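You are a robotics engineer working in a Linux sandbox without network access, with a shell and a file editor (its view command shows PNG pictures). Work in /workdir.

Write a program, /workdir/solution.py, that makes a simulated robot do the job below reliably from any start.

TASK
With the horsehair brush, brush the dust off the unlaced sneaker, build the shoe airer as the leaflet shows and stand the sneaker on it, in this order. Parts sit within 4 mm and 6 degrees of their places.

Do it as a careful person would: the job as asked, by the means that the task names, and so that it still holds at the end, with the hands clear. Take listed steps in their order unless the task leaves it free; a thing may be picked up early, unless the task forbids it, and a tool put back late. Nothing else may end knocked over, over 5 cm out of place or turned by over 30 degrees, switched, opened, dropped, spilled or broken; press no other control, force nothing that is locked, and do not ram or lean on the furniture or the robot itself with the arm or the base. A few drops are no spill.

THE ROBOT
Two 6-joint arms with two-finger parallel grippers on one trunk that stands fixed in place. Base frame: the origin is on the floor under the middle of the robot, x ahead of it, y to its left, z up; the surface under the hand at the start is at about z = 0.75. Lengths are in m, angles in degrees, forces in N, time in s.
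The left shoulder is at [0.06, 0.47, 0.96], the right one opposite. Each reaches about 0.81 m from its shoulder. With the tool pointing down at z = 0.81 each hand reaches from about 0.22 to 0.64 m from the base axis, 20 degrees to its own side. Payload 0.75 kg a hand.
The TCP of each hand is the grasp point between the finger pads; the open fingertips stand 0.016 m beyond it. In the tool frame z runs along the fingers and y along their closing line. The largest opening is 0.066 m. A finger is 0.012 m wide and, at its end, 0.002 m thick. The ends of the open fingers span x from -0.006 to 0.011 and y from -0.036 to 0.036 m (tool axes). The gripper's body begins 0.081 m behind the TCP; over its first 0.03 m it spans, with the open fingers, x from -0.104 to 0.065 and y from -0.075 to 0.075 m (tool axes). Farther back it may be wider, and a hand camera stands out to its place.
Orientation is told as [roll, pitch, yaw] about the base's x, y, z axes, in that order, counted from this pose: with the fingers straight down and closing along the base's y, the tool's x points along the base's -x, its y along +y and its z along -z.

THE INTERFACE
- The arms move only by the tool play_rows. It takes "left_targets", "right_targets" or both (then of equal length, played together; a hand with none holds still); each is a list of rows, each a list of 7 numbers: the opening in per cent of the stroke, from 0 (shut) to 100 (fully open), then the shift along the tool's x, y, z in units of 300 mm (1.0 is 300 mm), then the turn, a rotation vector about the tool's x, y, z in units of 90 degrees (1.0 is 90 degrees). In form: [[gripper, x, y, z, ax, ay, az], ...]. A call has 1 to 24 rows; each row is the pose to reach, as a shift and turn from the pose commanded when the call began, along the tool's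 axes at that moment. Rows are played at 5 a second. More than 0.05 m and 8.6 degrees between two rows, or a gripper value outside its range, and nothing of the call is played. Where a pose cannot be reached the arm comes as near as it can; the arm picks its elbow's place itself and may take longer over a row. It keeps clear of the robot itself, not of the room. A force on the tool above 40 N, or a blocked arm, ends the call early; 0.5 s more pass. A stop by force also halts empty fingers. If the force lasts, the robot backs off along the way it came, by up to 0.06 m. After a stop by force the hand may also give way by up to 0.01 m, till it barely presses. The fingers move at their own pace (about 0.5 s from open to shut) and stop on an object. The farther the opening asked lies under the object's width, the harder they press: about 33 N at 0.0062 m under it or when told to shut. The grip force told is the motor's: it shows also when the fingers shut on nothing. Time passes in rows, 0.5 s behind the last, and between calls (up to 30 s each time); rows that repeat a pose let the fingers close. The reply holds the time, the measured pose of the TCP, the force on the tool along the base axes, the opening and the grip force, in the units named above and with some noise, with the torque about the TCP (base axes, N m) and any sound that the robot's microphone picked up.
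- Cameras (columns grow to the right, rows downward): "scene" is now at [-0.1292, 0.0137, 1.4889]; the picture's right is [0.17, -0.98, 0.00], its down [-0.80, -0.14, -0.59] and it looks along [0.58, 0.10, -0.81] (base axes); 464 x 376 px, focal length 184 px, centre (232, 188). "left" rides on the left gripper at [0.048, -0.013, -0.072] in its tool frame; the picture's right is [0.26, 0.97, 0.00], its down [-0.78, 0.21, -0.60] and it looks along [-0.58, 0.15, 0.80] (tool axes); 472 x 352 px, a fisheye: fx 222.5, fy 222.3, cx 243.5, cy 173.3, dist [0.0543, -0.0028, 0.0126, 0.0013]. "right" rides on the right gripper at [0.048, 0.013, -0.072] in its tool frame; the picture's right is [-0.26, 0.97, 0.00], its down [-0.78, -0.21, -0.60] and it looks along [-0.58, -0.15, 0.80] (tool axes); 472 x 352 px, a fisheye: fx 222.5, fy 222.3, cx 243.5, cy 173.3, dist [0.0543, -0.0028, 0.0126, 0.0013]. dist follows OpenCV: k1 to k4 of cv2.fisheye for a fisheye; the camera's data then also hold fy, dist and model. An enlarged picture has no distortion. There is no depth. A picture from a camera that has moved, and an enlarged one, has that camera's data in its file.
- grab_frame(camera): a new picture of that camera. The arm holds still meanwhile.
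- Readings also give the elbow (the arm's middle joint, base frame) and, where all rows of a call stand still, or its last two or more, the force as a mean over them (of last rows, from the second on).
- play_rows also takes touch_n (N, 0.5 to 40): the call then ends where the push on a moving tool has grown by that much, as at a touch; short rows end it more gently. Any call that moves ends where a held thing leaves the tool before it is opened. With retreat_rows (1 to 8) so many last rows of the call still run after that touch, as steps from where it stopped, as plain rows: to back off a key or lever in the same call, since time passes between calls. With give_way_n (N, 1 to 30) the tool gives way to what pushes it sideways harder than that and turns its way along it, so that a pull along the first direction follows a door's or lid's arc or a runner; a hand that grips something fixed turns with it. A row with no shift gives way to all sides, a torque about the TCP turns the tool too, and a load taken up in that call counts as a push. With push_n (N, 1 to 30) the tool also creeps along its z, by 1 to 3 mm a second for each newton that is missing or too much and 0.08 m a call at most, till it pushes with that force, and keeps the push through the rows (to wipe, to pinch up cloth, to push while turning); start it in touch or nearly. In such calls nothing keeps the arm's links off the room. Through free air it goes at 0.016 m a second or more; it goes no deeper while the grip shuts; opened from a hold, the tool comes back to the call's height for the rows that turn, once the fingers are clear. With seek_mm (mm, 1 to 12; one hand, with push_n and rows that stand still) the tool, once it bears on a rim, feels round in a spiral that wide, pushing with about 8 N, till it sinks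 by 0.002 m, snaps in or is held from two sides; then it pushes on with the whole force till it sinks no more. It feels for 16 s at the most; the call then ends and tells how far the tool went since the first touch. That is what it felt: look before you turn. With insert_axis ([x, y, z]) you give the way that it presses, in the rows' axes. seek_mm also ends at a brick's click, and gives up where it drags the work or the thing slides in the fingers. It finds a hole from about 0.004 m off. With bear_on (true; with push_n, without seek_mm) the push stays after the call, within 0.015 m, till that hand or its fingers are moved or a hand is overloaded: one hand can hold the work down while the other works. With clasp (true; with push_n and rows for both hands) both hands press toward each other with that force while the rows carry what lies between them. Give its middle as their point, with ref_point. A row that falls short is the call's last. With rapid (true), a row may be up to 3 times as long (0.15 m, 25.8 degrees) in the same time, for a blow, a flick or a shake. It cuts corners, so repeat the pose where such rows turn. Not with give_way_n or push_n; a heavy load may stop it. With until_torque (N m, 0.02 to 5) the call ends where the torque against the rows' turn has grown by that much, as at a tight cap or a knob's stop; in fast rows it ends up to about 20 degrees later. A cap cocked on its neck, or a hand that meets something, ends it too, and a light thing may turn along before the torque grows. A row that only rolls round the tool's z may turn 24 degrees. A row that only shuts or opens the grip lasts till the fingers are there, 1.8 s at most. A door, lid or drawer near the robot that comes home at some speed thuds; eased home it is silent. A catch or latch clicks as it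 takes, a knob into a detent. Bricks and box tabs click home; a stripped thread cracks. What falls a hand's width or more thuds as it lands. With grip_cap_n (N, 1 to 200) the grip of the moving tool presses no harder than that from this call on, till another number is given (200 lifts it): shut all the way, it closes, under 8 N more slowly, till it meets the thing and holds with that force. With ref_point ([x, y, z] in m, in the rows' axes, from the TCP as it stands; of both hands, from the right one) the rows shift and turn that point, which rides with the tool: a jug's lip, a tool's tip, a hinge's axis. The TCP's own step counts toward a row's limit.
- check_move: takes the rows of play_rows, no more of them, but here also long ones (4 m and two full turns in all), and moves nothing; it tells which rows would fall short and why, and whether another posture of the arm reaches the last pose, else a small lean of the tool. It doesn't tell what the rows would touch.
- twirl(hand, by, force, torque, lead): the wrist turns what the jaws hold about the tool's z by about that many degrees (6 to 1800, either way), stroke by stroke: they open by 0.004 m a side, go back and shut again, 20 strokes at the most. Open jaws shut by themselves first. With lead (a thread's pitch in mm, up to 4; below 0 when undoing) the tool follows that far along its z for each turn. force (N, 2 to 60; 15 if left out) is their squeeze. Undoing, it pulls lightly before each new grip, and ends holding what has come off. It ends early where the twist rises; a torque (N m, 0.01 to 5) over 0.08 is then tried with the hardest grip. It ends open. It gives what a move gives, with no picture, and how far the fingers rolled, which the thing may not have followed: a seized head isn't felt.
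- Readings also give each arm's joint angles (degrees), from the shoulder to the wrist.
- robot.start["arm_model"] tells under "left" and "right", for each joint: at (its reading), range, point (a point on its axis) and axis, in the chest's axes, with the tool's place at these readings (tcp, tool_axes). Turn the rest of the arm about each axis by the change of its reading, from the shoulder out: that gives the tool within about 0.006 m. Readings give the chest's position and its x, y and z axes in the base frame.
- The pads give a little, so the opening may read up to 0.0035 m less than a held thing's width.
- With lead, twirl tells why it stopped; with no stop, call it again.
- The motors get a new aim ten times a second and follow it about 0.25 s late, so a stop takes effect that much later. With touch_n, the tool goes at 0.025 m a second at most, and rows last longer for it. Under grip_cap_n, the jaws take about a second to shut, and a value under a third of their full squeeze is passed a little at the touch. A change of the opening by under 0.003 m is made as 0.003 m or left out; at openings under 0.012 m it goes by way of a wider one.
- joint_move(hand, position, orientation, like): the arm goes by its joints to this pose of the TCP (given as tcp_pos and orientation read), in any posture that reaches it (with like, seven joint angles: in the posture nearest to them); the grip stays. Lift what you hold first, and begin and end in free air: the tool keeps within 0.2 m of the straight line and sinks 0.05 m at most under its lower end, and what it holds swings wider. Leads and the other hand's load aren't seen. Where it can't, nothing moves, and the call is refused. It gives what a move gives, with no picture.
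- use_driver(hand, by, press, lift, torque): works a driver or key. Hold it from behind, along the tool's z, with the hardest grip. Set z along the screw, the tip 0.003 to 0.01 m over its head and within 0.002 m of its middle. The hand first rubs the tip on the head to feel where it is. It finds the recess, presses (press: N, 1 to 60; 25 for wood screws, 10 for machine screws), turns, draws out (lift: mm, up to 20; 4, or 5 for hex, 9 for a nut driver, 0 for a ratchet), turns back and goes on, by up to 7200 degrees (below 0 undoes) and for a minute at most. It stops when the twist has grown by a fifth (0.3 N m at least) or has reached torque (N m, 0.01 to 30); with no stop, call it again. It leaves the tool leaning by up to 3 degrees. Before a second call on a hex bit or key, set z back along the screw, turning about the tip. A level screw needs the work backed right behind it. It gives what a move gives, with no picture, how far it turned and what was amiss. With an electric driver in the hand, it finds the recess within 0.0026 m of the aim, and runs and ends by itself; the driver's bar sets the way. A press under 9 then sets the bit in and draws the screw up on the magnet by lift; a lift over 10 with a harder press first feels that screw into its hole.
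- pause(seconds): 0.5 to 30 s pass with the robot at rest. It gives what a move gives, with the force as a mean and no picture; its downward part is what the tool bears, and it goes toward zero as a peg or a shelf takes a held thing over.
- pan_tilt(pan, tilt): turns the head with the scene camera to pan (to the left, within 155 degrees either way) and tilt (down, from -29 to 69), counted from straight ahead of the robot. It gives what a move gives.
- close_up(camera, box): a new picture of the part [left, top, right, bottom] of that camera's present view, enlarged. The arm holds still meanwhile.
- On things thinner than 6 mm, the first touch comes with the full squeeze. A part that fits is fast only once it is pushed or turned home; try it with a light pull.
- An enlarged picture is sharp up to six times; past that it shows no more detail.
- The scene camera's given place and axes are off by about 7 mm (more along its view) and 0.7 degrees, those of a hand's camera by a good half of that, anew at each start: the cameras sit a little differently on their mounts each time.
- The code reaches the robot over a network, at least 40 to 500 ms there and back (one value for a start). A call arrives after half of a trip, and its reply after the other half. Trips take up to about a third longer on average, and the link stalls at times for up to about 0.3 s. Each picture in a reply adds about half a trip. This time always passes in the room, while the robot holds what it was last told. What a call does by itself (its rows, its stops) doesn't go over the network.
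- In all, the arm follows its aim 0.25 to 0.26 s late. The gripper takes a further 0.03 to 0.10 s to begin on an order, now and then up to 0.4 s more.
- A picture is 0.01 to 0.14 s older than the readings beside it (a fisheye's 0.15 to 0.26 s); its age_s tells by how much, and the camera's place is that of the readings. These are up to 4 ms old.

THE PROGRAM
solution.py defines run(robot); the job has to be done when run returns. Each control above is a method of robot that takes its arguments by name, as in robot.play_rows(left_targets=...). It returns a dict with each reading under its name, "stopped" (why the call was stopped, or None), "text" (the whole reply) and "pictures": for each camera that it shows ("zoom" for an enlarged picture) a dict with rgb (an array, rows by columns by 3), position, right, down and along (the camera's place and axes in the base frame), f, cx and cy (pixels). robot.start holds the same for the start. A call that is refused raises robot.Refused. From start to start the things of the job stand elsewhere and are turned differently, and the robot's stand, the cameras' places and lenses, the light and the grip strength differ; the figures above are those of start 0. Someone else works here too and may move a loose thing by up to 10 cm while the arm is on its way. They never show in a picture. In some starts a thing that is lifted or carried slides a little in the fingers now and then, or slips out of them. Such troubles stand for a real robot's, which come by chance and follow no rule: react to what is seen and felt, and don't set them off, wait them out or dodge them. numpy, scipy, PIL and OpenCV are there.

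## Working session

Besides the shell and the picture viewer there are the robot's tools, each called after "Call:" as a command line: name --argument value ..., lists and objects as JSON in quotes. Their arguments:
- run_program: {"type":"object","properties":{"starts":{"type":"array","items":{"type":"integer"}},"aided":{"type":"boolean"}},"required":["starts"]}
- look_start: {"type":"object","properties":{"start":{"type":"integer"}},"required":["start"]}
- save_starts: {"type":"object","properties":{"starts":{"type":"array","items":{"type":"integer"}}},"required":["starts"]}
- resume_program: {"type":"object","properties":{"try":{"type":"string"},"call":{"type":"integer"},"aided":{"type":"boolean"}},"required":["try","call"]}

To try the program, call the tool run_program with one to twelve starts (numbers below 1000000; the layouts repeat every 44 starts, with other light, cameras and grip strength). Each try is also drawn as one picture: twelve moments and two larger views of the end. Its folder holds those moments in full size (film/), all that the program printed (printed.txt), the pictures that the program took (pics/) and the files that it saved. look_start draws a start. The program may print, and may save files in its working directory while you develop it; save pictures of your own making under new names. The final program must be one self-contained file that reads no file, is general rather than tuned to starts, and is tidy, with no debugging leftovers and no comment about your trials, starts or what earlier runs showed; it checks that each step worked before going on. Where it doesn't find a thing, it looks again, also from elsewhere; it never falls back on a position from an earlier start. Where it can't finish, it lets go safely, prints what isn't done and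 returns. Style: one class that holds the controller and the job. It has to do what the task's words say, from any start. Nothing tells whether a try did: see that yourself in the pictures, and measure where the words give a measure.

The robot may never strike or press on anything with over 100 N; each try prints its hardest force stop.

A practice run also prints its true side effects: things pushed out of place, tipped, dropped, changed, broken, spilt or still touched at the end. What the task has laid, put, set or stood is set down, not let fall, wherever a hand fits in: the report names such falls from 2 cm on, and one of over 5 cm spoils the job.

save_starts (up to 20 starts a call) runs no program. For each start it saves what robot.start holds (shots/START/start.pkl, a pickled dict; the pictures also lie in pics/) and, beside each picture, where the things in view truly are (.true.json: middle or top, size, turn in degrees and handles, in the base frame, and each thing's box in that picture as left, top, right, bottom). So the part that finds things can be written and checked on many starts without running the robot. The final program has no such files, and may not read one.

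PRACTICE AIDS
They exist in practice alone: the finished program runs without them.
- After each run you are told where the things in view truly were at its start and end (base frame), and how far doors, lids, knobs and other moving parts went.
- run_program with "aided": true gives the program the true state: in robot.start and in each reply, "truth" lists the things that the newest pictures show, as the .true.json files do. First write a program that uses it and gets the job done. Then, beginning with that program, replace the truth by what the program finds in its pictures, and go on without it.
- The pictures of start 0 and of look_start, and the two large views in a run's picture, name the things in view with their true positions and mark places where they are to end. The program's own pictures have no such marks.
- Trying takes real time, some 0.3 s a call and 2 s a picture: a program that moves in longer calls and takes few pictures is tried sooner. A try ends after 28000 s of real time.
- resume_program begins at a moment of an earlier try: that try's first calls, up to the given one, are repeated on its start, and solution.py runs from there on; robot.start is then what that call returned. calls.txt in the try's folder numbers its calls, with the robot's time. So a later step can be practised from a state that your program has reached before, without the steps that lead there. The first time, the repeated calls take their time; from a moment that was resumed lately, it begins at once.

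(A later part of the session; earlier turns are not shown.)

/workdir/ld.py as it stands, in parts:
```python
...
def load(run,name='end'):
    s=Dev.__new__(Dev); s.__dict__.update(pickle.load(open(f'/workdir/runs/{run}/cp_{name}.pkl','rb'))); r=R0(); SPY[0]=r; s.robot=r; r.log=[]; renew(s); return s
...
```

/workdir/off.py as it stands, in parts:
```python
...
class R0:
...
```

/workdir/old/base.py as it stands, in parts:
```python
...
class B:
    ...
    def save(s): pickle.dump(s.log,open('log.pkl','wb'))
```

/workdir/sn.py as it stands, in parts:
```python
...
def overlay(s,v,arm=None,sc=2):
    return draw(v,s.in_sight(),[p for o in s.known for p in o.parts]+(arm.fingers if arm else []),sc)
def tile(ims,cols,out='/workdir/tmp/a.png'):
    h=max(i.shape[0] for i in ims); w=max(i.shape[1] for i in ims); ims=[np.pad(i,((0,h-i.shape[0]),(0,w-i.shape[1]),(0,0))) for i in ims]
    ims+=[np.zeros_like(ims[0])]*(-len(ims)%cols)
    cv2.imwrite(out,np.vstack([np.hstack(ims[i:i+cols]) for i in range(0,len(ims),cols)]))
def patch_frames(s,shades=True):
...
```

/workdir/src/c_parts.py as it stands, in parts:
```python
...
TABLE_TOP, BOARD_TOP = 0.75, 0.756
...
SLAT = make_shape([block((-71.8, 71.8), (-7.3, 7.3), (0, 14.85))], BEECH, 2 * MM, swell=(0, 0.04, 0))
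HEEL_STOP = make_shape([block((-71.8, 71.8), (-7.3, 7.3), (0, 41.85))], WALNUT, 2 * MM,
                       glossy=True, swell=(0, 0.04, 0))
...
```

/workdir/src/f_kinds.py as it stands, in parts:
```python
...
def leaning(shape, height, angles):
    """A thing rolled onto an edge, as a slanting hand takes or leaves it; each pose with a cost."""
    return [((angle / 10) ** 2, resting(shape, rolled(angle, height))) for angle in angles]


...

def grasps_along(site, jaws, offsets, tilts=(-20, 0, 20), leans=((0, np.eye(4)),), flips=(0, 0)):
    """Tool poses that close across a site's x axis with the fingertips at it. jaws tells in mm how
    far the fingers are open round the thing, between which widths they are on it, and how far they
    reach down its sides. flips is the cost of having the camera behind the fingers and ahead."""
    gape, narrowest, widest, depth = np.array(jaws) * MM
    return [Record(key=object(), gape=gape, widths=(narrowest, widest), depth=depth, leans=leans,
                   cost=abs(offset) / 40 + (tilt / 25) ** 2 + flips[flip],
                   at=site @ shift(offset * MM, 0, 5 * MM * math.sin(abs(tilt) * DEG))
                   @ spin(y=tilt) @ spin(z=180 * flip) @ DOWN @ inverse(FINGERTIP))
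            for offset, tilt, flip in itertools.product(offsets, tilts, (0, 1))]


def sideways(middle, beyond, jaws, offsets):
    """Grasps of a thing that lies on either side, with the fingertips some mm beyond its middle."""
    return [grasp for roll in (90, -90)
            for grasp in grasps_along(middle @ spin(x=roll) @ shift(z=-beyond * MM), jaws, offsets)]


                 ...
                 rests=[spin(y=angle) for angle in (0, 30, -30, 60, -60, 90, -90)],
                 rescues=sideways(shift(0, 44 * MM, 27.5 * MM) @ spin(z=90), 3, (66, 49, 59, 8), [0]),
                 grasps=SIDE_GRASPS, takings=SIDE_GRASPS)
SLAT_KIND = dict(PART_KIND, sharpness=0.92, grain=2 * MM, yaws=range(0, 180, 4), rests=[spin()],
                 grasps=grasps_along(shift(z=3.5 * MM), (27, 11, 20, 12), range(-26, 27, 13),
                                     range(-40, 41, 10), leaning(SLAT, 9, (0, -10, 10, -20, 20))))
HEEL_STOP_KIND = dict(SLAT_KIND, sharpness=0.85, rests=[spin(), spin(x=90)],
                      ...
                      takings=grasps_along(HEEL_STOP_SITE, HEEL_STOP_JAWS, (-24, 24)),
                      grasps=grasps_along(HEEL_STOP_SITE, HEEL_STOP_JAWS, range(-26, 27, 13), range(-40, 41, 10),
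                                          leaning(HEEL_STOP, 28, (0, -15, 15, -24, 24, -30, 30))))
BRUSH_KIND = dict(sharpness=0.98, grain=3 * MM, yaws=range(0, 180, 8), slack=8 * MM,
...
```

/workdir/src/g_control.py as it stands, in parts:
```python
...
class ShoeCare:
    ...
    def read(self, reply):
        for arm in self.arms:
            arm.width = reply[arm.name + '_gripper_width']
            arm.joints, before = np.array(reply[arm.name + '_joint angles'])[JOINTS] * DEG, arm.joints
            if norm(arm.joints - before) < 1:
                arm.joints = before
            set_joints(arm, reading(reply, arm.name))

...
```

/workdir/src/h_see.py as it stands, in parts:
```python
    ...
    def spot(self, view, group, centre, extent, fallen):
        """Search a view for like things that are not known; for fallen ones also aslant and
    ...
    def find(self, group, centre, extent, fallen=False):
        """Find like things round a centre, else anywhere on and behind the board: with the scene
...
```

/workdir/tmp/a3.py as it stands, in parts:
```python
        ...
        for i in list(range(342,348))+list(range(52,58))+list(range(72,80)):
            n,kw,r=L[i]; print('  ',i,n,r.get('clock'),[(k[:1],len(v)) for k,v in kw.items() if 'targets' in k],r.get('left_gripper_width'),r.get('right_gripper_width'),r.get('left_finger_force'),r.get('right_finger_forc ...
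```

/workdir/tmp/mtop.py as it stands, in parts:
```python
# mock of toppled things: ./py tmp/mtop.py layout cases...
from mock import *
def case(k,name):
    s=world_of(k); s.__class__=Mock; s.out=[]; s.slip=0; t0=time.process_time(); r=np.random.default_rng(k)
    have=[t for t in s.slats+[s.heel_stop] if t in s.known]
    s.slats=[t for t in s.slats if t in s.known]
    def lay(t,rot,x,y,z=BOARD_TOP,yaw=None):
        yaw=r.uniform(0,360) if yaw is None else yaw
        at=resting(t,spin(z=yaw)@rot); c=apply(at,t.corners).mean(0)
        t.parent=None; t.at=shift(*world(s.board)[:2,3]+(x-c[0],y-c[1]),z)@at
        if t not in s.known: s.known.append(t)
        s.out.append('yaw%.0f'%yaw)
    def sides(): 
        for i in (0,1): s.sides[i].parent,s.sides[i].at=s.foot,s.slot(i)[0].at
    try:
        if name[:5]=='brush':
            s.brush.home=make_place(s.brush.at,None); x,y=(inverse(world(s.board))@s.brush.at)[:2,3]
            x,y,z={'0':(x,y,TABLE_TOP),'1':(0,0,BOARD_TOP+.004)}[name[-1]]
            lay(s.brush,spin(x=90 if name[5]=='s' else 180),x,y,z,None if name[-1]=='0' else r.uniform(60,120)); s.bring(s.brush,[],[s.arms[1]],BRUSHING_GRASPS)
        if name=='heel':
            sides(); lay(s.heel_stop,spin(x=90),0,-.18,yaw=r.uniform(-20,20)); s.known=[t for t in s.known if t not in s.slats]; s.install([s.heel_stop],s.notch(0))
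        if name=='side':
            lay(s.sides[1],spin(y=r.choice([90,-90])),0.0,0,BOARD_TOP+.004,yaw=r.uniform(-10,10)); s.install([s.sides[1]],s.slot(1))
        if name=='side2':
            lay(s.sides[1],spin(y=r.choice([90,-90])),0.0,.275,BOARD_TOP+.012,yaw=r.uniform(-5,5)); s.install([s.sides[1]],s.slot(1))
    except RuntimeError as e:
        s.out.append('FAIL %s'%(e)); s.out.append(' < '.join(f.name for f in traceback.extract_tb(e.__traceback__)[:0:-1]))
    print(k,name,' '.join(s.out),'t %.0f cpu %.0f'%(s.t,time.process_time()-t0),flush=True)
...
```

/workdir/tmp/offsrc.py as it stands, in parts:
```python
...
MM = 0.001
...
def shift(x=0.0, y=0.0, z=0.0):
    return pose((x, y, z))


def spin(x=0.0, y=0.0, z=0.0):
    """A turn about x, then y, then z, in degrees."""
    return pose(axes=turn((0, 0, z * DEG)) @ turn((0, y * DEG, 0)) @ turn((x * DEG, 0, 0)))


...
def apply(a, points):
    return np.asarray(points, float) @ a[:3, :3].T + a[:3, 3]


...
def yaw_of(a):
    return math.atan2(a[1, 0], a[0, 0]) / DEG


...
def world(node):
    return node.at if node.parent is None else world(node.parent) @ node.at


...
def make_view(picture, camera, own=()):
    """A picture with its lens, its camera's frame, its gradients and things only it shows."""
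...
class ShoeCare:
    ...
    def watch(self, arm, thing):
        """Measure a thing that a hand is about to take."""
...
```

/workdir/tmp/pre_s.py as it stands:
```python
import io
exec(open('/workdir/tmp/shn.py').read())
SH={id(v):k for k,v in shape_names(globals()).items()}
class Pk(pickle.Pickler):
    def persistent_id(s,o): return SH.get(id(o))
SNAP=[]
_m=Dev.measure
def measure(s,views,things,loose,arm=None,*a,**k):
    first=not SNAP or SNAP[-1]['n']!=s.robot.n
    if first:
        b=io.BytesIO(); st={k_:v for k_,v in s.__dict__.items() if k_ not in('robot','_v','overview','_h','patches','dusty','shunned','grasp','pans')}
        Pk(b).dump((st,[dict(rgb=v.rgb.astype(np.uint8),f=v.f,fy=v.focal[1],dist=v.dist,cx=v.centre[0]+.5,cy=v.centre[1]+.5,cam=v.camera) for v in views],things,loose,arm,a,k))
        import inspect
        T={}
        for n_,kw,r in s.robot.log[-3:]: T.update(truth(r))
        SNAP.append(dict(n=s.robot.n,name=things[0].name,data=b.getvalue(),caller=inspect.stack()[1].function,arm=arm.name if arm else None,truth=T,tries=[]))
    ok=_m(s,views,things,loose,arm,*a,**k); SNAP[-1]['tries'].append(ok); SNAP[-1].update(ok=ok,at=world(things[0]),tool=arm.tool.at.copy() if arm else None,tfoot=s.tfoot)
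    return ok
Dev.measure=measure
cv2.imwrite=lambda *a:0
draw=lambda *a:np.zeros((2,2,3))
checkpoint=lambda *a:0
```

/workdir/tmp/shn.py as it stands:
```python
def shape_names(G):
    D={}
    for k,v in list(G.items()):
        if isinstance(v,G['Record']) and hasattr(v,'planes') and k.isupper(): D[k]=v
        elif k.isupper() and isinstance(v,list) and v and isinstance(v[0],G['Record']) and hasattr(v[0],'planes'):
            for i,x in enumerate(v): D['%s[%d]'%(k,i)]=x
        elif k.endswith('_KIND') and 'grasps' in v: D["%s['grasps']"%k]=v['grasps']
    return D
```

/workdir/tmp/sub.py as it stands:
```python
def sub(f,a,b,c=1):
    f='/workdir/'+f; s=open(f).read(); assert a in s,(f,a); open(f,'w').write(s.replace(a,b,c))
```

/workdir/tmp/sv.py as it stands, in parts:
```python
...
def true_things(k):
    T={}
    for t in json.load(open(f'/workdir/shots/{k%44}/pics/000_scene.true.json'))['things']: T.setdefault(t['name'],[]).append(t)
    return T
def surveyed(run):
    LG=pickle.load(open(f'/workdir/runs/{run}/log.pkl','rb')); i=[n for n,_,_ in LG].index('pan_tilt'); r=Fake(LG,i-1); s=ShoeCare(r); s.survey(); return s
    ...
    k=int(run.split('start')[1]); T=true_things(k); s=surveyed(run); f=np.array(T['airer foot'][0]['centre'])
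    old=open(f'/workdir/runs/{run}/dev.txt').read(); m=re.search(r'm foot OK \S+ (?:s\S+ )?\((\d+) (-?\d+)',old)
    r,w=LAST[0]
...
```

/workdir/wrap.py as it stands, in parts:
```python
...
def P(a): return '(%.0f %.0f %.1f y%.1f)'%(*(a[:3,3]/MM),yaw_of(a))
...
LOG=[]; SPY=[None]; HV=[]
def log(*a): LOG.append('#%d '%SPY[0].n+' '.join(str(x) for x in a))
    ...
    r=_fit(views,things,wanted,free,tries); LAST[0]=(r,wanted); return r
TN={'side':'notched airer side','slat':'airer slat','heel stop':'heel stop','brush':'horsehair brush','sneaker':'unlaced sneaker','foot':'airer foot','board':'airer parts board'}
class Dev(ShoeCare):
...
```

```bash
cd /workdir && cat > /tmp/e.py <<'E'
from sub import sub
sub('tmp/mtop.py',"0.0,0,BOARD_TOP+.004,yaw=r.uniform(-10,10))","0.0,0,BOARD_TOP+.018,yaw=r.uniform(20,50))")
sub('tmp/mtop.py',"0.0,.275,BOARD_TOP+.012,yaw=r.uniform(-5,5))","0.11,.275,BOARD_TOP,yaw=r.uniform(-5,5))")
E
PYTHONPATH=tmp python3 /tmp/e.py
(timeout 500 ./py tmp/mtop.py 3,11,17 side side2 2>&1 | tail -20) & (sleep 1;  timeout 400 ./py tmp/mtop.py 6,20,19,0,1 side side2 2>&1 | tail) ; wait
```

```text
3 side yaw27 FAIL no hand can take the side where it is to go carry < stand_up < bring < install t 1 cpu 0
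3 side2 yaw-3 side:L3 side:R1 >58,0 t 66 cpu 1
11 side yaw35 FAIL no hand can take the side where it is to go carry < stand_up < bring < install t 1 cpu 0
11 side2 yaw-0 FAIL no hand can take the side where it is to go carry < stand_up < bring < install t 1 cpu 0
17 side yaw25 FAIL no hand can take the side where it is to go carry < stand_up < bring < install t 1 cpu 0
17 side2 yaw-3 FAIL no hand can take the side where it is to go carry < stand_up < bring < install t 1 cpu 0
6 side yaw30 FAIL no hand can take the side where it is to go carry < stand_up < bring < install t 1 cpu 0
6 side2 yaw-2 side:L2 side:R3 >58,0 t 66 cpu 1
20 side yaw34 FAIL no hand can take the side where it is to go carry < stand_up < bring < install t 1 cpu 0
20 side2 yaw-0 side:L2 side:R3 >58,0 t 67 cpu 2
19 side yaw48 side:L10 side:R2 >58,0 t 68 cpu 1
19 side2 yaw4 side:L2 side:R3 >58,0 t 69 cpu 1
0 side yaw28 FAIL no hand can take the side where it is to go carry < stand_up < bring < install t 1 cpu 0
0 side2 yaw-2 side:L3 side:R2 >58,0 t 70 cpu 1
1 side yaw49 side:L12 side:R3 >58,0 t 68 cpu 1
1 side2 yaw5 side:L2 side:R3 >58,0 t 67 cpu 1
```

```bash
cd /workdir && cat > /tmp/e.py <<'E'
from sub import sub
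sub('src/f_kinds.py',"""                 rescues=sideways(shift(0, 44 * MM, 27.5 * MM) @ spin(z=90), 3, (66, 49, 59, 8), [0]),
""","""                 rescues=[grasp for y, z in ((44, 27.3), (88, 24.3)) for grasp in sideways(
                     shift(0, y * MM, z * MM) @ spin(z=90), 1.7, (66, 43, 59, 8), [0])],
""")
E
PYTHONPATH=tmp python3 /tmp/e.py
(timeout 500 ./py tmp/mtop.py 3,11,17 side side2 2>&1 | tail -20;  timeout 400 ./py tmp/mtop.py 11,17,20 brushs0 brushb0 heel 2>&1 | tail) & (sleep 1;  timeout 400 ./py tmp/mtop.py 6,20,19,0,1 side side2 2>&1 | tail;  timeout 400 ./py tmp/mtop.py 19,21,0 brushs0 brushb0 heel 2>&1 | tail) ; wait
```

```text
3 side yaw27 side:L11 side:R1 >58,0 t 64 cpu 1
3 side2 yaw-3 side:L1 side:R1 >58,0 t 66 cpu 1
11 side yaw35 FAIL no hand can take the side where it is to go carry < stand_up < bring < install t 1 cpu 0
11 side2 yaw-0 FAIL no hand can take the side where it is to go carry < stand_up < bring < install t 1 cpu 0
17 side yaw25 FAIL no hand can take the side where it is to go carry < stand_up < bring < install t 1 cpu 0
17 side2 yaw-3 FAIL no hand can take the side where it is to go carry < stand_up < bring < install t 1 cpu 0
11 brushs0 yaw46 FAIL no hand can take the brush where it is to go carry < stand_up < bring t 1 cpu 0
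11 brushb0 yaw46 FAIL no hand can take the brush where it is to go carry < stand_up < bring t 1 cpu 0
11 heel yaw-15 heel :R3 heel :L2 >0,110 t 69 cpu 1
17 brushs0 yaw304 FAIL no hand can take the brush where it is to go carry < stand_up < bring t 1 cpu 0
17 brushb0 yaw304 FAIL no hand can take the brush where it is to go carry < stand_up < bring t 1 cpu 0
17 heel yaw14 heel :R2 heel :L2 >0,110 t 65 cpu 1
20 brushs0 yaw101 brush:R1 brush:L3 >0,-60 brush:R1 t 83 cpu 1
20 brushb0 yaw101 brush:R1 brush:L3 brush:R2 >0,-60 brush:R1 t 116 cpu 2
20 heel yaw-9 heel :R4 heel :L2 >0,110 t 70 cpu 1
6 side yaw30 side:L3 side:R2 >58,0 t 67 cpu 1
6 side2 yaw-2 side:L2 side:R3 >58,0 t 66 cpu 1
20 side yaw34 side:L11 side:R2 >58,0 t 67 cpu 1
20 side2 yaw-0 side:L2 side:R2 >58,0 t 67 cpu 2
19 side yaw48 side:L4 side:R2 >58,0 t 68 cpu 1
19 side2 yaw4 side:L2 side:R3 >58,0 t 69 cpu 1
0 side yaw28 side:L9 side:R2 >58,0 t 65 cpu 1
0 side2 yaw-2 side:L2 side:R3 >58,0 t 68 cpu 1
1 side yaw49 side:L6 side:R2 >58,0 t 67 cpu 1
1 side2 yaw5 side:L2 side:R3 >58,0 t 67 cpu 1
19 brushs0 yaw151 FAIL no hand can take the brush where it is to go carry < stand_up < bring t 1 cpu 0
19 brushb0 yaw151 FAIL no hand can take the brush where it is to go carry < stand_up < bring t 1 cpu 0
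19 heel yaw-3 heel :R4 heel :L4 >0,110 t 64 cpu 1
21 brushs0 yaw281 brush:L2 brush:R2 >0,-60 brush:R4/lean8 t 80 cpu 1
21 brushb0 yaw281 brush:L2 brush:R2 brush:L3 >0,-60 brush:R3 t 111 cpu 2
21 heel yaw11 heel :R3 heel :L2 >0,110 t 70 cpu 1
0 brushs0 yaw229 FAIL no hand can take the brush where it is to go carry < stand_up < bring t 1 cpu 0
0 brushb0 yaw229 FAIL no hand can take the brush where it is to go carry < stand_up < bring t 1 cpu 0
0 heel yaw5 heel :R4 heel :L3 >0,-110 heel :L1 >0,110 t 100 cpu 1
```

```bash
cd /workdir && grep -n 'FIND\|FOUND\|TROUBLE\|PICK\|RECOVER' runs/031_start21/dev.txt | cut -c1-220 | head -60; cat replay.py tmp/rps.sh sn.py
```

```text
3:#21 FIND slat
4:#34 FOUND (312 -157 756.0 y0.2) (412 -143 756.0 y-90.0) (312 -114 756.0 y0.3) (303 -19 756.0 y-20.2) (412 78 756.0 y-87.9)
5:#34 FIND heel stop
6:#35 FOUND (313 -200 756.0 y-0.0)
7:#35 FIND brush
8:#36 FOUND (501 71 750.0 y-82.0)
9:#36 FIND sneaker
10:#37 FOUND (520 293 750.0 y-81.5)
19:#61 PICK brush left cost 9.3 grasp [-23.   0.  37.   0. -10.   0.] lean 0 t=126
32:#86 PICK brush right cost 3.2 grasp [44.  0. 36.  0.  6.  0.] lean 8 t=165
38:#102 PICK sneaker left cost 13.3 grasp [-65.  35.  79.   9.  -9.   8.] lean 0 t=191
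113:#320 TROUBLE RuntimeError('the brush or the sneaker has slid in the fingers') clean<clean<brush_sneaker t=663
115:#320 RECOVER
146:#362 PICK brush right cost 3.7 grasp [44.  0. 36.  0.  6.  0.] lean 8 t=712
151:#373 TROUBLE RuntimeError('the right hand was stopped') play<drive<travel<rest_brush<brush_sneaker t=736
153:#373 RECOVER
164:#384 FIND brush
165:#385 FOUND (349 30 756.0 y-98.7)
166:#385 PICK brush right cost 4.2 grasp [41.  0. 36.  0. -3.  0.] lean -8 t=741
169:#389 TROUBLE RuntimeError('the brush is not where it was') watch<pick<pick<carry<bring<brush_sneaker t=754
171:#389 RECOVER
184:#403 PICK brush right cost 5.3 grasp [ 38.   0.  37.   0. -12.   0.] lean -8 t=762
187:#407 TROUBLE RuntimeError('the brush is not where it was') watch<pick<pick<carry<bring<brush_sneaker t=775
189:#407 RECOVER
202:#421 PICK brush right cost 5.4 grasp [-40.   0.  37.   9.  -0. 180.] lean 8 t=784
207:#428 TROUBLE RuntimeError('the brush is not where it was') watch<pick<pick<carry<bring<brush_sneaker t=799
209:#428 RECOVER
222:#441 FIND brush
223:#484 FIND brush
224:#527 TROUBLE RuntimeError('the brush was not found') find<find<refresh<bring<brush_sneaker t=1017
226:#527 RECOVER
237:#537 FIND brush
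238:#580 TROUBLE RuntimeError('the brush was not found') find<find<refresh<bring<brush_sneaker t=1124
240:#580 RECOVER
251:#590 FIND brush
252:#633 TROUBLE RuntimeError('the brush was not found') find<find<refresh<bring<brush_sneaker t=1231
# replay.py run exp [snippet]: feed a run's logged replies to the present code
import sys,pickle,glob,os
run_,exp=sys.argv[1:3]
src=''.join(open(f).read() for f in sorted(glob.glob(os.environ.get('SRC','/workdir/src')+'/[a-y]_*.py')))+open('/workdir/wrap.py').read()+open('/workdir/'+exp).read()
open('/workdir/tmp/replayed.py','w').write(src); exec(compile(src,'/workdir/tmp/replayed.py','exec'))
LG=pickle.load(open(f'/workdir/runs/{run_}/log.pkl','rb'))
class End(Exception): pass
class Fake:
    Refused=KeyError
    def __init__(s): s.start=LG[0][2]; s.i=0
    def __getattr__(s,name):
        def f(**kw):
            s.i+=1
            if s.i>=len(LG) or s.i>STOP or LG[s.i][0]!=name: raise End('log ends/diverges at %d: %s'%(s.i,name))
            return LG[s.i][2]
        return f
STOP=int(os.environ.get('STOP',1e9))
RP='/workdir/tmp/rp'+run_[-3:]; os.makedirs(RP,exist_ok=True); os.chdir(RP); [os.remove(f) for f in glob.glob('*')]
if os.environ.get('PRE'): exec(os.environ['PRE'])
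spy=SPY[0]=Spy(Fake()); s=Dev(spy)
try: experiment(s,truth(LG[0][2]))
except (End,KeyboardInterrupt) as e: print(e)
except Exception: print(traceback.format_exc()[-900:])
print('\n'.join(LOG[-int(os.environ.get('N',30)):]))
if len(sys.argv)>3: exec(sys.argv[3])
#!/bin/bash
# rps.sh run : snapshots of every measure call -> runs/run/snap.pkl
cd /workdir; v=${1:0:3}; SRC=/workdir/tmp/src_$v N=1 PRE="$(cat tmp/pre_s.py)" ./py replay.py $1 tmp/src_$v/x3.py "pickle.dump(SNAP,open('/workdir/runs/$1/snap.pkl','wb')); print(len(SNAP))" 2>&1 | tail -3 | cut -c1-200
from ld import *
import io
exec(open('/workdir/tmp/shn.py').read())
NAMES=shape_names(globals())
class Un(pickle.Unpickler):
    def persistent_load(s,k): return NAMES[k]
def snaps(run): return pickle.load(open(f'/workdir/runs/{run}/snap.pkl','rb'))
def opened(h):
    st,vs,things,loose,arm,a,k=Un(io.BytesIO(h['data'])).load(); s=ShoeCare.__new__(ShoeCare); s.__dict__.update(st); renew(s)
    return s,[make_view(v,v['cam']) for v in vs],things,loose,arm,a,k
def terr(s,h,thing):
    T=h['truth'].get(TN[thing.name]); tf=h['tfoot']
    if not T or not tf: return np.full(3,np.nan)
    c=apply(world(thing),(thing.corners.min(0)+thing.corners.max(0))/2)-world(s.foot)[:3,3]+(0,0,BOARD_TOP); f=np.r_[tf['centre'][:2],0]
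    return min((c-(np.array(t['centre'])-f) for t in T),key=norm)/MM
def overlay(s,v,arm=None,sc=2):
    return draw(v,s.in_sight(),[p for o in s.known for p in o.parts]+(arm.fingers if arm else []),sc)
def tile(ims,cols,out='/workdir/tmp/a.png'):
    h=max(i.shape[0] for i in ims); w=max(i.shape[1] for i in ims); ims=[np.pad(i,((0,h-i.shape[0]),(0,w-i.shape[1]),(0,0))) for i in ims]
    ims+=[np.zeros_like(ims[0])]*(-len(ims)%cols)
    cv2.imwrite(out,np.vstack([np.hstack(ims[i:i+cols]) for i in range(0,len(ims),cols)]))
def patch_frames(s,shades=True):
    seen=set()
    def walk(o):
        if id(o) in seen: return
        seen.add(id(o))
        if isinstance(o,Record):
            if hasattr(o,'parent') and not hasattr(o,'shades'): o.shades=False
            for v in o.__dict__.values(): walk(v)
        elif isinstance(o,(list,tuple)):
            for v in o: walk(v)
    walk(list(s.__dict__.values()))
    for a in s.arms: a.hold.shades=shades
```

```bash
cd /workdir && cat > /tmp/e.py <<'E'
from sub import sub
sub('src/f_kinds.py',"tilts=(-20, 0, 20), leans","tilts=range(-40, 41, 10), leans")
sub('src/f_kinds.py',"""(27, 11, 20, 12), range(-26, 27, 13),
                                     range(-40, 41, 10), leaning(SLAT, 9, (0, -10, 10, -20, 20))))""","""(27, 11, 20, 12), range(-26, 27, 13),
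                                     leans=leaning(SLAT, 9, (0, -10, 10, -20, 20))))""")
sub('src/f_kinds.py',"""range(-26, 27, 13), range(-40, 41, 10),
                                          leaning(HEEL_STOP""","""range(-26, 27, 13),
                                          leans=leaning(HEEL_STOP""")
E
PYTHONPATH=tmp python3 /tmp/e.py
cat > tmp/sp21.py <<'E'
# spot() on pictures of a fallen thing: run checkpoint-name first-call last-call thing
from sn import *
run,cp,a,b,name=sys.argv[1:6]
LG=pickle.load(open(f'/workdir/runs/{run}/log.pkl','rb'))
SPY[0]=R0()
for i in range(int(a),int(b)):
    n,kw,r=LG[i]
    if r.get('pictures') and n in('close_up','grab_frame'): print(i,n,kw.get('camera'),np.round(kw.get('box',0)))
E
cat ld.py; ./py tmp/sp21.py 031_start21 t2 373 392 brush; ls runs/031_start21 | grep cp_; (timeout 400 ./py tmp/mtop.py 11,17,19,0 brushs0 brushb0 2>&1 | tail); grep -n 'FIND\|FOUND\|TROUBLE\|PICK\|RECOVER' runs/030_start97/dev.txt | cut -c1-220 | head -40
```

```text
from off import *
def load(run,name='end'):
    s=Dev.__new__(Dev); s.__dict__.update(pickle.load(open(f'/workdir/runs/{run}/cp_{name}.pkl','rb'))); r=R0(); SPY[0]=r; s.robot=r; r.log=[]; renew(s); return s
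def who(s,arm,joints,width=None,spared=()):
    set_body(arm,joints,width or arm.width); load=arm.held.parts if arm.held else []; mv=arm.body+[arm.pod]+load
    nm=lambda p: getattr(p,'name',None) or getattr(p.parent,'name',None) or [k for k,v in globals().items() if v is p.shape or (isinstance(v,list) and any(x is p.shape for x in v))] or str((p.shape.bounds/MM).round().tolist())
    r=sorted([(round(distance(p,o,.03)/MM,1),str(nm(p)),str(nm(o))) for o in s.in_sight() if o not in mv for p in mv if not (o in spared and p in arm.fingers+load)])[:3]
    set_body(arm,arm.joints,arm.width); return r
def failed(k):
    from mock import Mock
    s=Mock.__new__(Mock); s.__dict__.update(pickle.load(open(f'/workdir/tmp/fail{k}.pkl','rb'))); return s
def why(s,arm,thing,at,grasps=None,n=6):
    out=[]
    for g in sorted(grasps or thing.grasps,key=lambda g:g.cost):
        t=at@g.at; q=joints_for(arm,t); lab=mmdeg(gap(DOWN,g.at)).round().tolist()
        if q is None or joints_for(arm,shift(z=.045)@t) is None: out.append((-100-abs(stretch(arm,t)-.4)/MM,lab,'reach %.0f'%(stretch(arm,t)/MM))); continue
        b=thing.parent,thing.at,arm.held; thing.parent,thing.at,arm.held=None,at,None; w=who(s,arm,q,g.gape,[s.table,s.board]+thing.parts); thing.parent,thing.at,arm.held=b
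        out.append((float(w[0][0]),lab,w[0][1:]))
    for o in sorted(out,key=lambda o:-o[0])[:n]: print(arm.name,o)
375 close_up scene [133. 167. 223. 240.]
376 close_up scene [ 51. 171. 146. 247.]
377 close_up scene [ 64. 150. 151. 221.]
378 close_up scene [235. 171. 312. 234.]
379 close_up scene [228. 149. 306. 212.]
380 close_up scene [223. 171. 300. 234.]
381 close_up scene [196. 173. 274. 236.]
382 close_up scene [172. 149. 249. 212.]
383 close_up scene [247. 169. 324. 231.]
384 close_up scene [115. 120. 198. 187.]
385 close_up scene [152. 168. 259. 255.]
389 grab_frame right 0
cp_brush_sneaker.pkl
cp_end.pkl
cp_prepare.pkl
cp_t1.pkl
cp_t2.pkl
cp_t3.pkl
cp_t4.pkl
cp_t5.pkl
cp_t6.pkl
cp_t7.pkl
cp_t8.pkl
11 brushs0 yaw46 FAIL no hand can take the brush where it is to go carry < stand_up < bring t 1 cpu 0
11 brushb0 yaw46 FAIL no hand can take the brush where it is to go carry < stand_up < bring t 1 cpu 0
17 brushs0 yaw304 brush:L4 brush:R2 >0,-60 brush:R2 t 80 cpu 1
17 brushb0 yaw304 brush:L4 brush:R2 brush:L2 >0,-60 brush:R2 t 113 cpu 2
19 brushs0 yaw151 FAIL no hand can take the brush where it is to go carry < stand_up < bring t 1 cpu 0
19 brushb0 yaw151 FAIL no hand can take the brush where it is to go carry < stand_up < bring t 1 cpu 0
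0 brushs0 yaw229 brush:R2 brush:L7 >0,60 brush:L7 >0,-60 brush:R2 t 113 cpu 3
0 brushb0 yaw229 brush:R2 brush:L5 brush:R3 >0,-60 brush:R2 t 114 cpu 4
3:#17 FIND slat
4:#18 FOUND (417 -198 756.0 y85.7) (318 -300 756.0 y0.8) (315 -128 756.0 y0.8) (316 -171 756.0 y0.7) (317 -257 756.0 y0.7)
5:#18 FIND heel stop
6:#19 FOUND (318 -344 756.0 y0.6)
7:#19 FIND brush
8:#20 FOUND (509 -87 750.0 y-80.1)
9:#20 FIND sneaker
10:#21 FOUND (536 150 750.0 y102.3)
19:#36 PICK brush right cost 2.1 grasp [-40.   0.  37.   9.  -0. 180.] lean 8 t=68
25:#48 PICK sneaker left cost 33.7 grasp [-78.  36.  78.   8.   1.   8.] lean -21 t=88
39:#68 PICK sneaker left cost 13.1 grasp [-65.  35.  79.   9.  -9.   8.] lean 0 t=127
112:#256 TROUBLE RuntimeError('the brush or the sneaker has turned in the fingers') clean<clean<brush_sneaker t=592
114:#256 RECOVER
145:#292 PICK brush right cost 1.6 grasp [41.  0. 36.  0. -3.  0.] lean 0 t=629
151:#303 PICK sneaker left cost 15.2 grasp [-65.  35.  79.   9.  -9.   8.] lean 0 t=650
158:#312 TROUBLE RuntimeError('the left hand was stopped') play<drive<travel<clean<clean<brush_sneaker t=670
160:#312 RECOVER
181:#337 PICK brush right cost 1.4 grasp [41.  0. 36.  0. -3.  0.] lean 0 t=693
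187:#347 FIND sneaker
188:#348 FOUND (537 325 750.0 y-70.7)TRUE(226 282 814 y-72 t0) err(-1.5 3.1 -1.5)
189:#348 PICK sneaker left cost 15.4 grasp [-65. -35.  79.  -9.  -9.  -8.] lean 0 t=713
287:#563 PICK sneaker left cost 17.2 grasp [-65.  35.  79.   9.  -9.   8.] lean 0 t=1223
292:#571 TROUBLE RuntimeError('the brush or the sneaker has turned in the fingers') clean<clean<brush_sneaker t=1236
294:#571 RECOVER
325:#606 PICK brush right cost 2.9 grasp [ -43.    0.   36.    5.   -0. -180.] lean -8 t=1270
331:#618 PICK sneaker left cost 19.2 grasp [-65.  35.  79.   9.  -9.   8.] lean 0 t=1292
378:#700 PICK side left cost 0.8 grasp [ -0.  -4.  52.   0.   0. -90.] lean 0 t=1456
392:#721 PICK side left cost 0.6 grasp [ -0.  -4.  52.   0.   0. -90.] lean 0 t=1489
406:#742 PICK heel stop right cost 17.6 grasp [-25.   0.  39.   0. -10.   0.] lean -24 t=1522
419:#763 PICK heel stop left cost 1.0 grasp [ 4.  0. 38.  0.  0.  0.] lean 0 t=1558
433:#784 PICK slat right cost 11.4 grasp [ 4.  0. 21.  0.  0.  0.] lean 0 t=1586
446:#804 PICK slat left cost 5.6 grasp [ 4.  0. 21.  0.  0.  0.] lean 0 t=1637
460:#825 PICK slat right cost 2.2 grasp [  1.   0.  23.   0. -10.   0.] lean 0 t=1667
474:#846 PICK slat right cost 7.2 grasp [ 4.  0. 21.  0.  0.  0.] lean -20 t=1697
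488:#868 PICK slat right cost 2.0 grasp [ 4.  0. 21.  0.  0.  0.] lean 0 t=1732
502:#889 PICK slat right cost 2.8 grasp [ 4.  0. 21.  0.  0.  0.] lean -10 t=1760
523:#916 PICK sneaker left cost 8.5 grasp [-78.  36.  78.   8.   1.   8.] lean 0 t=1788
```

```bash
cd /workdir && cat > tmp/sp21.py <<'E'
# spot() on pictures of a fallen thing: run checkpoint-name call thing cx cy
from sn import *
run,cp,i,name,x,y=sys.argv[1:7]
LG=pickle.load(open(f'/workdir/runs/{run}/log.pkl','rb'))
s=load(run,cp); patch_frames(s); t=getattr(s,name)
if t in s.known: s.known.remove(t)
v=make_view(LG[int(i)][2]['pictures']['zoom'],s.head); t0=time.process_time()
m=s.spot(v,[t],np.array([float(x),float(y),750])*MM,(.12,.12),True)
print(len(m),P(world(t)),world(t)[:3,2],time.process_time()-t0)
ims=[cv2.resize(v.rgb[:,:,::-1].astype(np.uint8),None,fx=2,fy=2),overlay(s,v)]
for j in sys.argv[7:]:
    a=s.arms[LG[int(j)][1]['camera']=='right']; s.read(next(r for n,k,r in LG[int(j)::-1] if 'left_gripper_width' in r)); v=make_view(LG[int(j)][2]['pictures'][a.name],a.camera); s.moving=False
    ims.append(overlay(s,v,a)); s.hand_view=lambda arm:v
    try: s.watch(a,t); print('watch ok',P(world(t)),world(t)[:3,2])
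    except RuntimeError as e: print(e)
    print(LOG); ims.append(overlay(s,v,a))
tile(ims,2)
E
./py tmp/sp21.py 031_start21 t3 385 brush 349 0 389
```

```text
0 (346 33 769.1 y-93.5) [-0.16 -0.11  0.98] 4.213577313999999
watch ok (349 35 769.7 y-90.8) [-0.21 -0.15  0.97]
['#0  m brush OK 98/109 s0.86 (349 35 769.7 y-90.8)  tool[-0.  -1.5  1.5 -0.2  0.3  0.2] brush[ 3.   1.9  0.5  1.9 -2.9  2.2] 0.1s']
```

View /workdir/tmp/a.png

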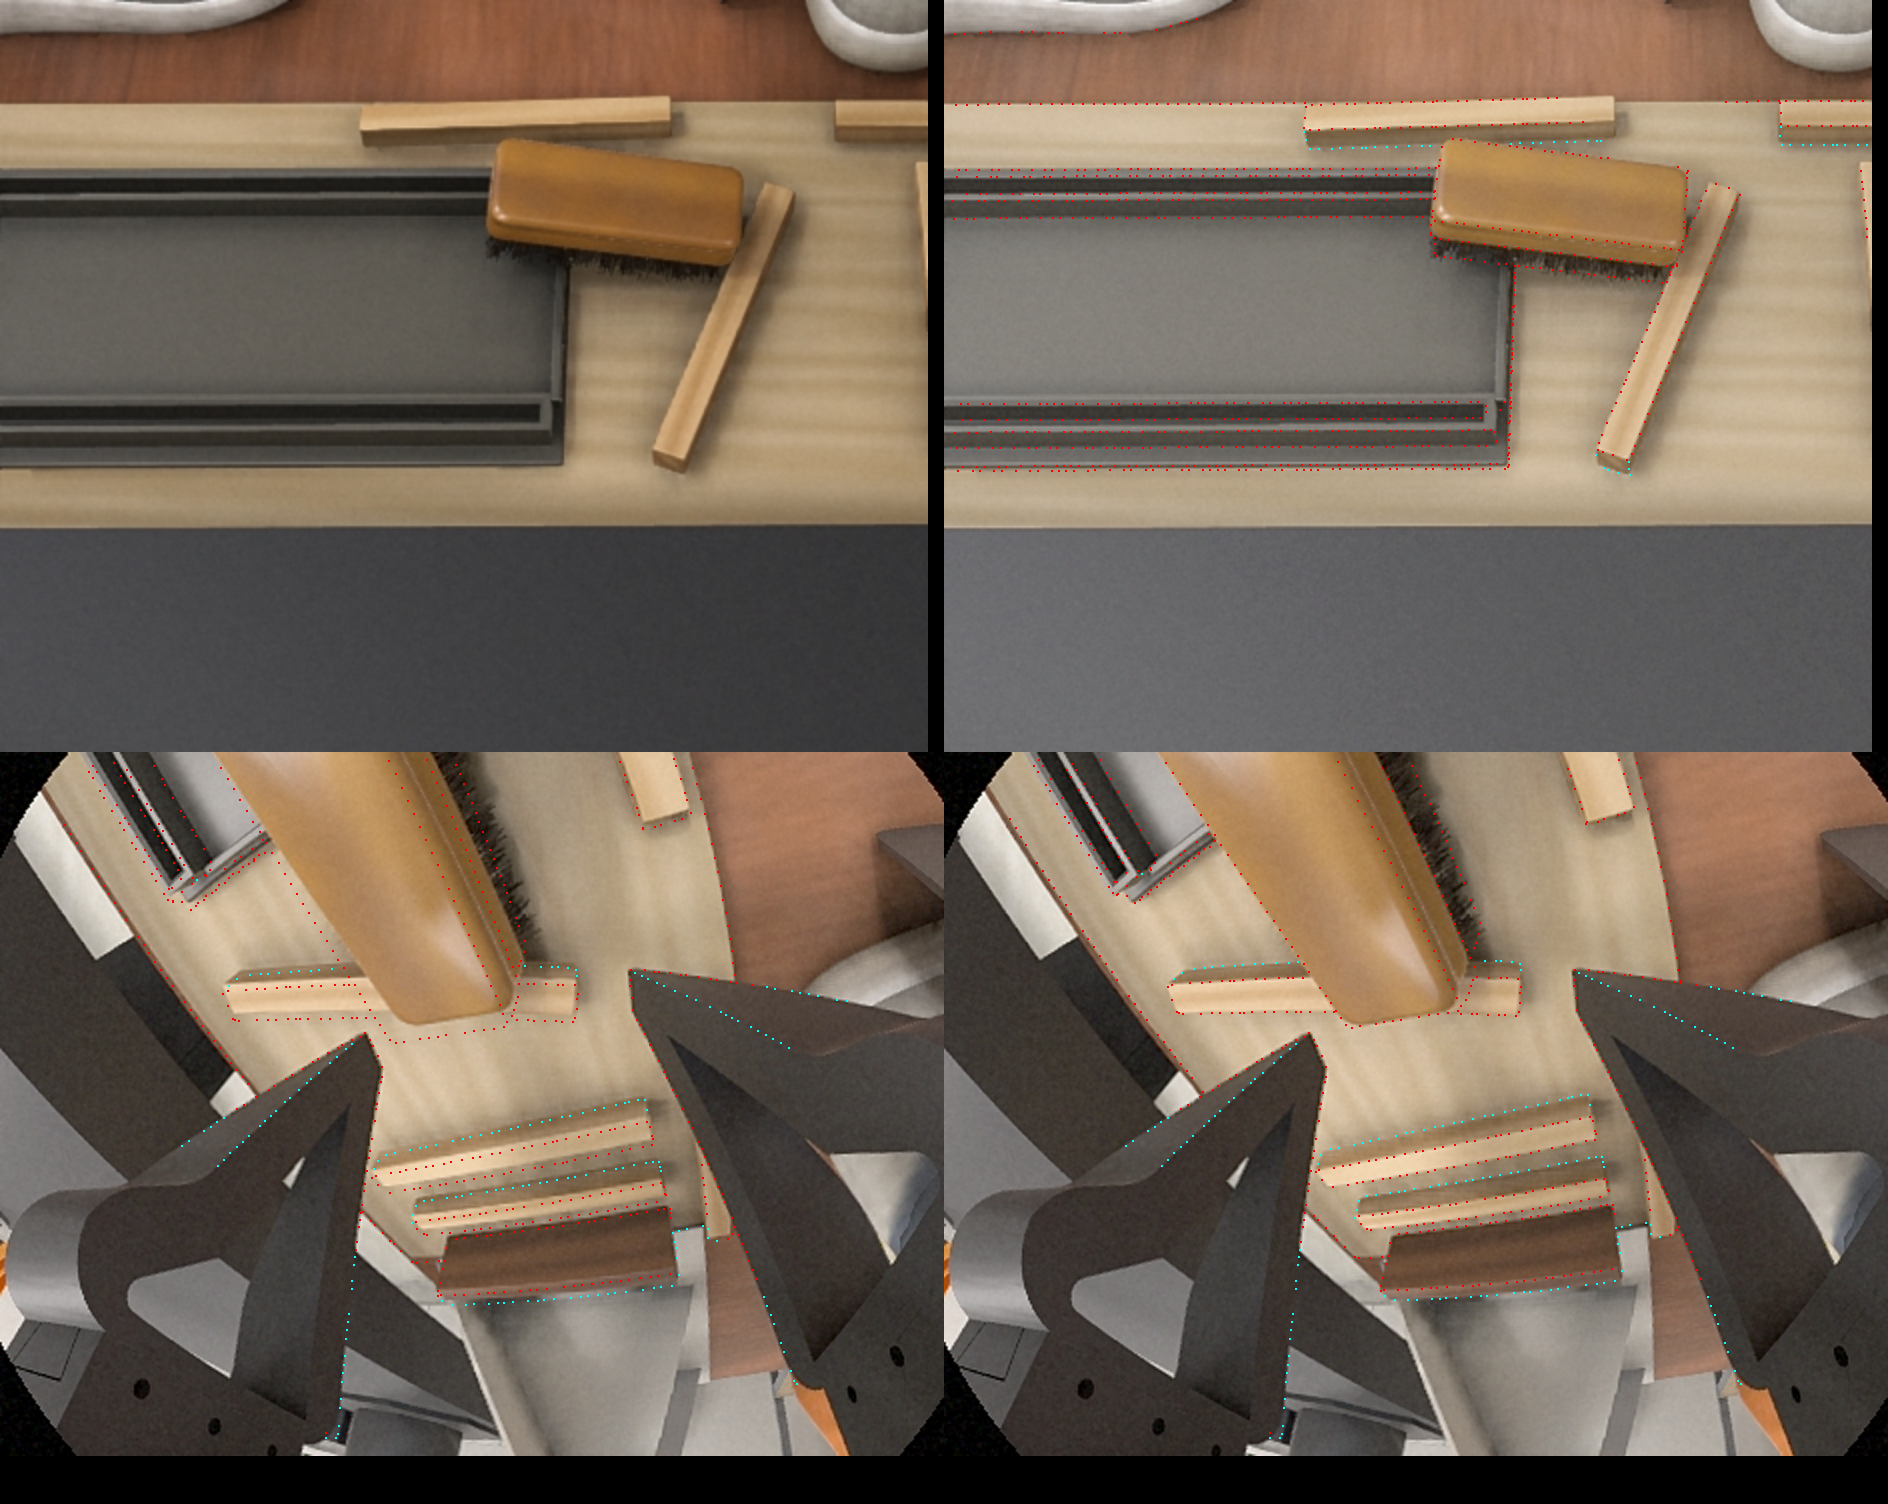

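```bash
cd /workdir && cat > tmp/rg.py <<'E'
# regression of the finds of prepare on logged pictures
from sv import *
for run in sys.argv[1:]:
    s=surveyed(run); old=[l for l in open(f'/workdir/runs/{run}/dev.txt') if ' FOUND' in l][:4]; out=[]
    for (g,c,e),l in zip(((s.slats,(0.01,-0.26,0),(0.1,0.13)),([s.heel_stop],(0.01,-0.32,0),(0.1,0.1)),([s.brush],(0.2,-0.1,0),(0.1,0.12)),([s.sneaker],(0.25,0.15,0),(0.12,0.16))),old):
        t0=time.process_time()
        try: s.find(g,apply(world(s.board),c),e)
        except (End,RuntimeError,KeyError) as x: out.append('%s END %r'%(g[0].name,x)); break
        o=np.array(re.findall(r'\((\d+) (-?\d+) (7\d\d\.\d) y(-?[\d.]+)\)',l),float)
        d=[min((np.r_[world(t)[:3,3]/MM-a[:3],(yaw_of(world(t))-a[3]+g[0].yaws.stop/2)%g[0].yaws.stop-g[0].yaws.stop/2] for a in o),key=norm) for t in g]
        out.append('%s %s %.0fs'%(g[0].name,np.abs(d).max(0).round(1),time.process_time()-t0))
    print(run,*out,flush=True)
E
(PYTHONPATH=tmp timeout 550 ./py tmp/rg.py 031_start20 031_start22 030_start97 030_start61 029_start223 2>&1 | tail -8) & (sleep 1; PYTHONPATH=tmp timeout 550 ./py tmp/rg.py 031_start23 030_start100 030_start107 029_start229 029_start231 2>&1 | tail -8); wait
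```

```text
  File "/workdir/tmp/sv.py", line 2, in <module>
    from off import *
  File "/workdir/off.py", line 4, in <module>
    open('/workdir/tmp/offsrc.py','w').write(_src); exec(compile(_src,'/workdir/tmp/offsrc.py','exec'))
                                                    ~~~~^^^^^^^^^^^^^^^^^^^^^^^^^^^^^^^^^^^^^^^^^^^^^^^
  File "/workdir/tmp/offsrc.py", line 15, in <module>
    import cv2
ModuleNotFoundError: No module named 'cv2'
  File "/workdir/tmp/sv.py", line 2, in <module>
    from off import *
  File "/workdir/off.py", line 4, in <module>
    open('/workdir/tmp/offsrc.py','w').write(_src); exec(compile(_src,'/workdir/tmp/offsrc.py','exec'))
                                                    ~~~~^^^^^^^^^^^^^^^^^^^^^^^^^^^^^^^^^^^^^^^^^^^^^^^
  File "/workdir/tmp/offsrc.py", line 15, in <module>
    import cv2
ModuleNotFoundError: No module named 'cv2'
```

```bash
cd /workdir && (timeout 550 ./py tmp/rg.py 031_start20 031_start22 030_start97 030_start61 029_start223 2>&1 | tail -8) & (cd /workdir; sleep 1; timeout 550 ./py tmp/rg.py 031_start23 030_start100 030_start107 029_start229 029_start231 2>&1 | tail -8); wait
```

```text
031_start20 slat [27.3  0.3  0.   0.2] 2s heel stop [2.3 0.1 0.  0.1] 2s brush [1.8 0.  0.  0. ] 1s sneaker [2.2 0.2 1.  0. ] 2s
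031_start22 slat [0.5 0.2 0.  0. ] 2s heel stop [0.3 0.1 0.  0. ] 2s brush [0.4 0.  0.  0. ] 1s sneaker [1.4 0.4 1.  0. ] 2s
030_start97 slat [0.5 0.5 0.  0. ] 2s heel stop [0.1 0.2 0.  0. ] 2s brush [0.4 0.3 0.  0. ] 1s sneaker [1.1 0.1 1.  0. ] 2s
030_start61 slat [0.5 0.3 0.  0. ] 2s heel stop [0.5 0.4 0.  0. ] 2s brush [0.3 0.3 0.  0. ] 1s sneaker [0.8 0.8 1.  0. ] 2s
029_start223 slat [0.4 0.1 0.  0. ] 2s heel stop [0.2 0.3 0.  0. ] 2s brush [0.4 0.1 0.  0.1] 1s sneaker [1.2 0.5 1.  0.1] 2s
031_start23 slat [0.5 0.2 0.  0. ] 2s heel stop [0.1 0.5 0.  0. ] 2s brush [0.3 0.2 0.  0. ] 1s sneaker [0.7 0.5 1.  0. ] 2s
030_start100 slat [1.1 0.5 0.  0. ] 2s heel stop [1.6 0.2 0.  0. ] 2s brush [1.4 0.3 0.  0. ] 1s sneaker [0.5 0.7 1.  0. ] 2s
030_start107 slat [1.8 0.5 0.  0. ] 2s heel stop [0.8 0.1 0.  0. ] 2s brush [1.2 0.1 0.  0. ] 1s sneaker [0.  0.1 1.  0. ] 2s
029_start229 slat [0.4 0.3 0.  0. ] 2s heel stop [0.3 0.3 0.  0. ] 2s brush [0.  0.2 0.  0.1] 1s sneaker [1.2 0.3 1.  0. ] 2s
029_start231 slat [0.6 1.9 0.  0.1] 2s heel stop [0.6 1.5 0.  0. ] 2s brush [0.5 1.9 0.  0.1] 1s sneaker [0.8 1.8 1.  0.1] 2s
```

```bash
cd /workdir && cat > tmp/t.py <<'E'
from sv import *
from sn import overlay,tile
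import cv2
s=surveyed('031_start20'); V=[]
hv=s.head_view
def h(p): V.append(hv(p)); return V[-1]
s.head_view=h
s.find(s.slats,apply(world(s.board),(0.01,-0.26,0)),(.1,.13))
print([P(world(t)) for t in s.slats]); print([l for l in open('runs/031_start20/dev.txt') if 'FOUND' in l][0]); print([np.round(np.array(t['centre'])*1000) for t in true_things(20)['airer slat']])
from PIL import Image
Image.fromarray(overlay(s,V[0],sc=3)[:,:,::-1]).save('tmp/a.png')
E
./py tmp/t.py
```

```text
['(257 -306 756.0 y0.2)', '(270 -134 756.0 y0.3)', '(280 -220 756.0 y0.2)', '(281 -177 756.0 y0.2)', '(280 -263 756.0 y0.3)']
#22 FOUND (255 -306 756.0 y0.2) (255 -134 756.0 y0.3) (254 -220 756.0 y0.0) (254 -177 756.0 y0.2) (255 -263 756.0 y0.2)

[array([ 265., -307.,  763.]), array([ 265., -264.,  763.]), array([ 265., -221.,  763.]), array([ 265., -178.,  763.]), array([ 265., -135.,  763.])]
```

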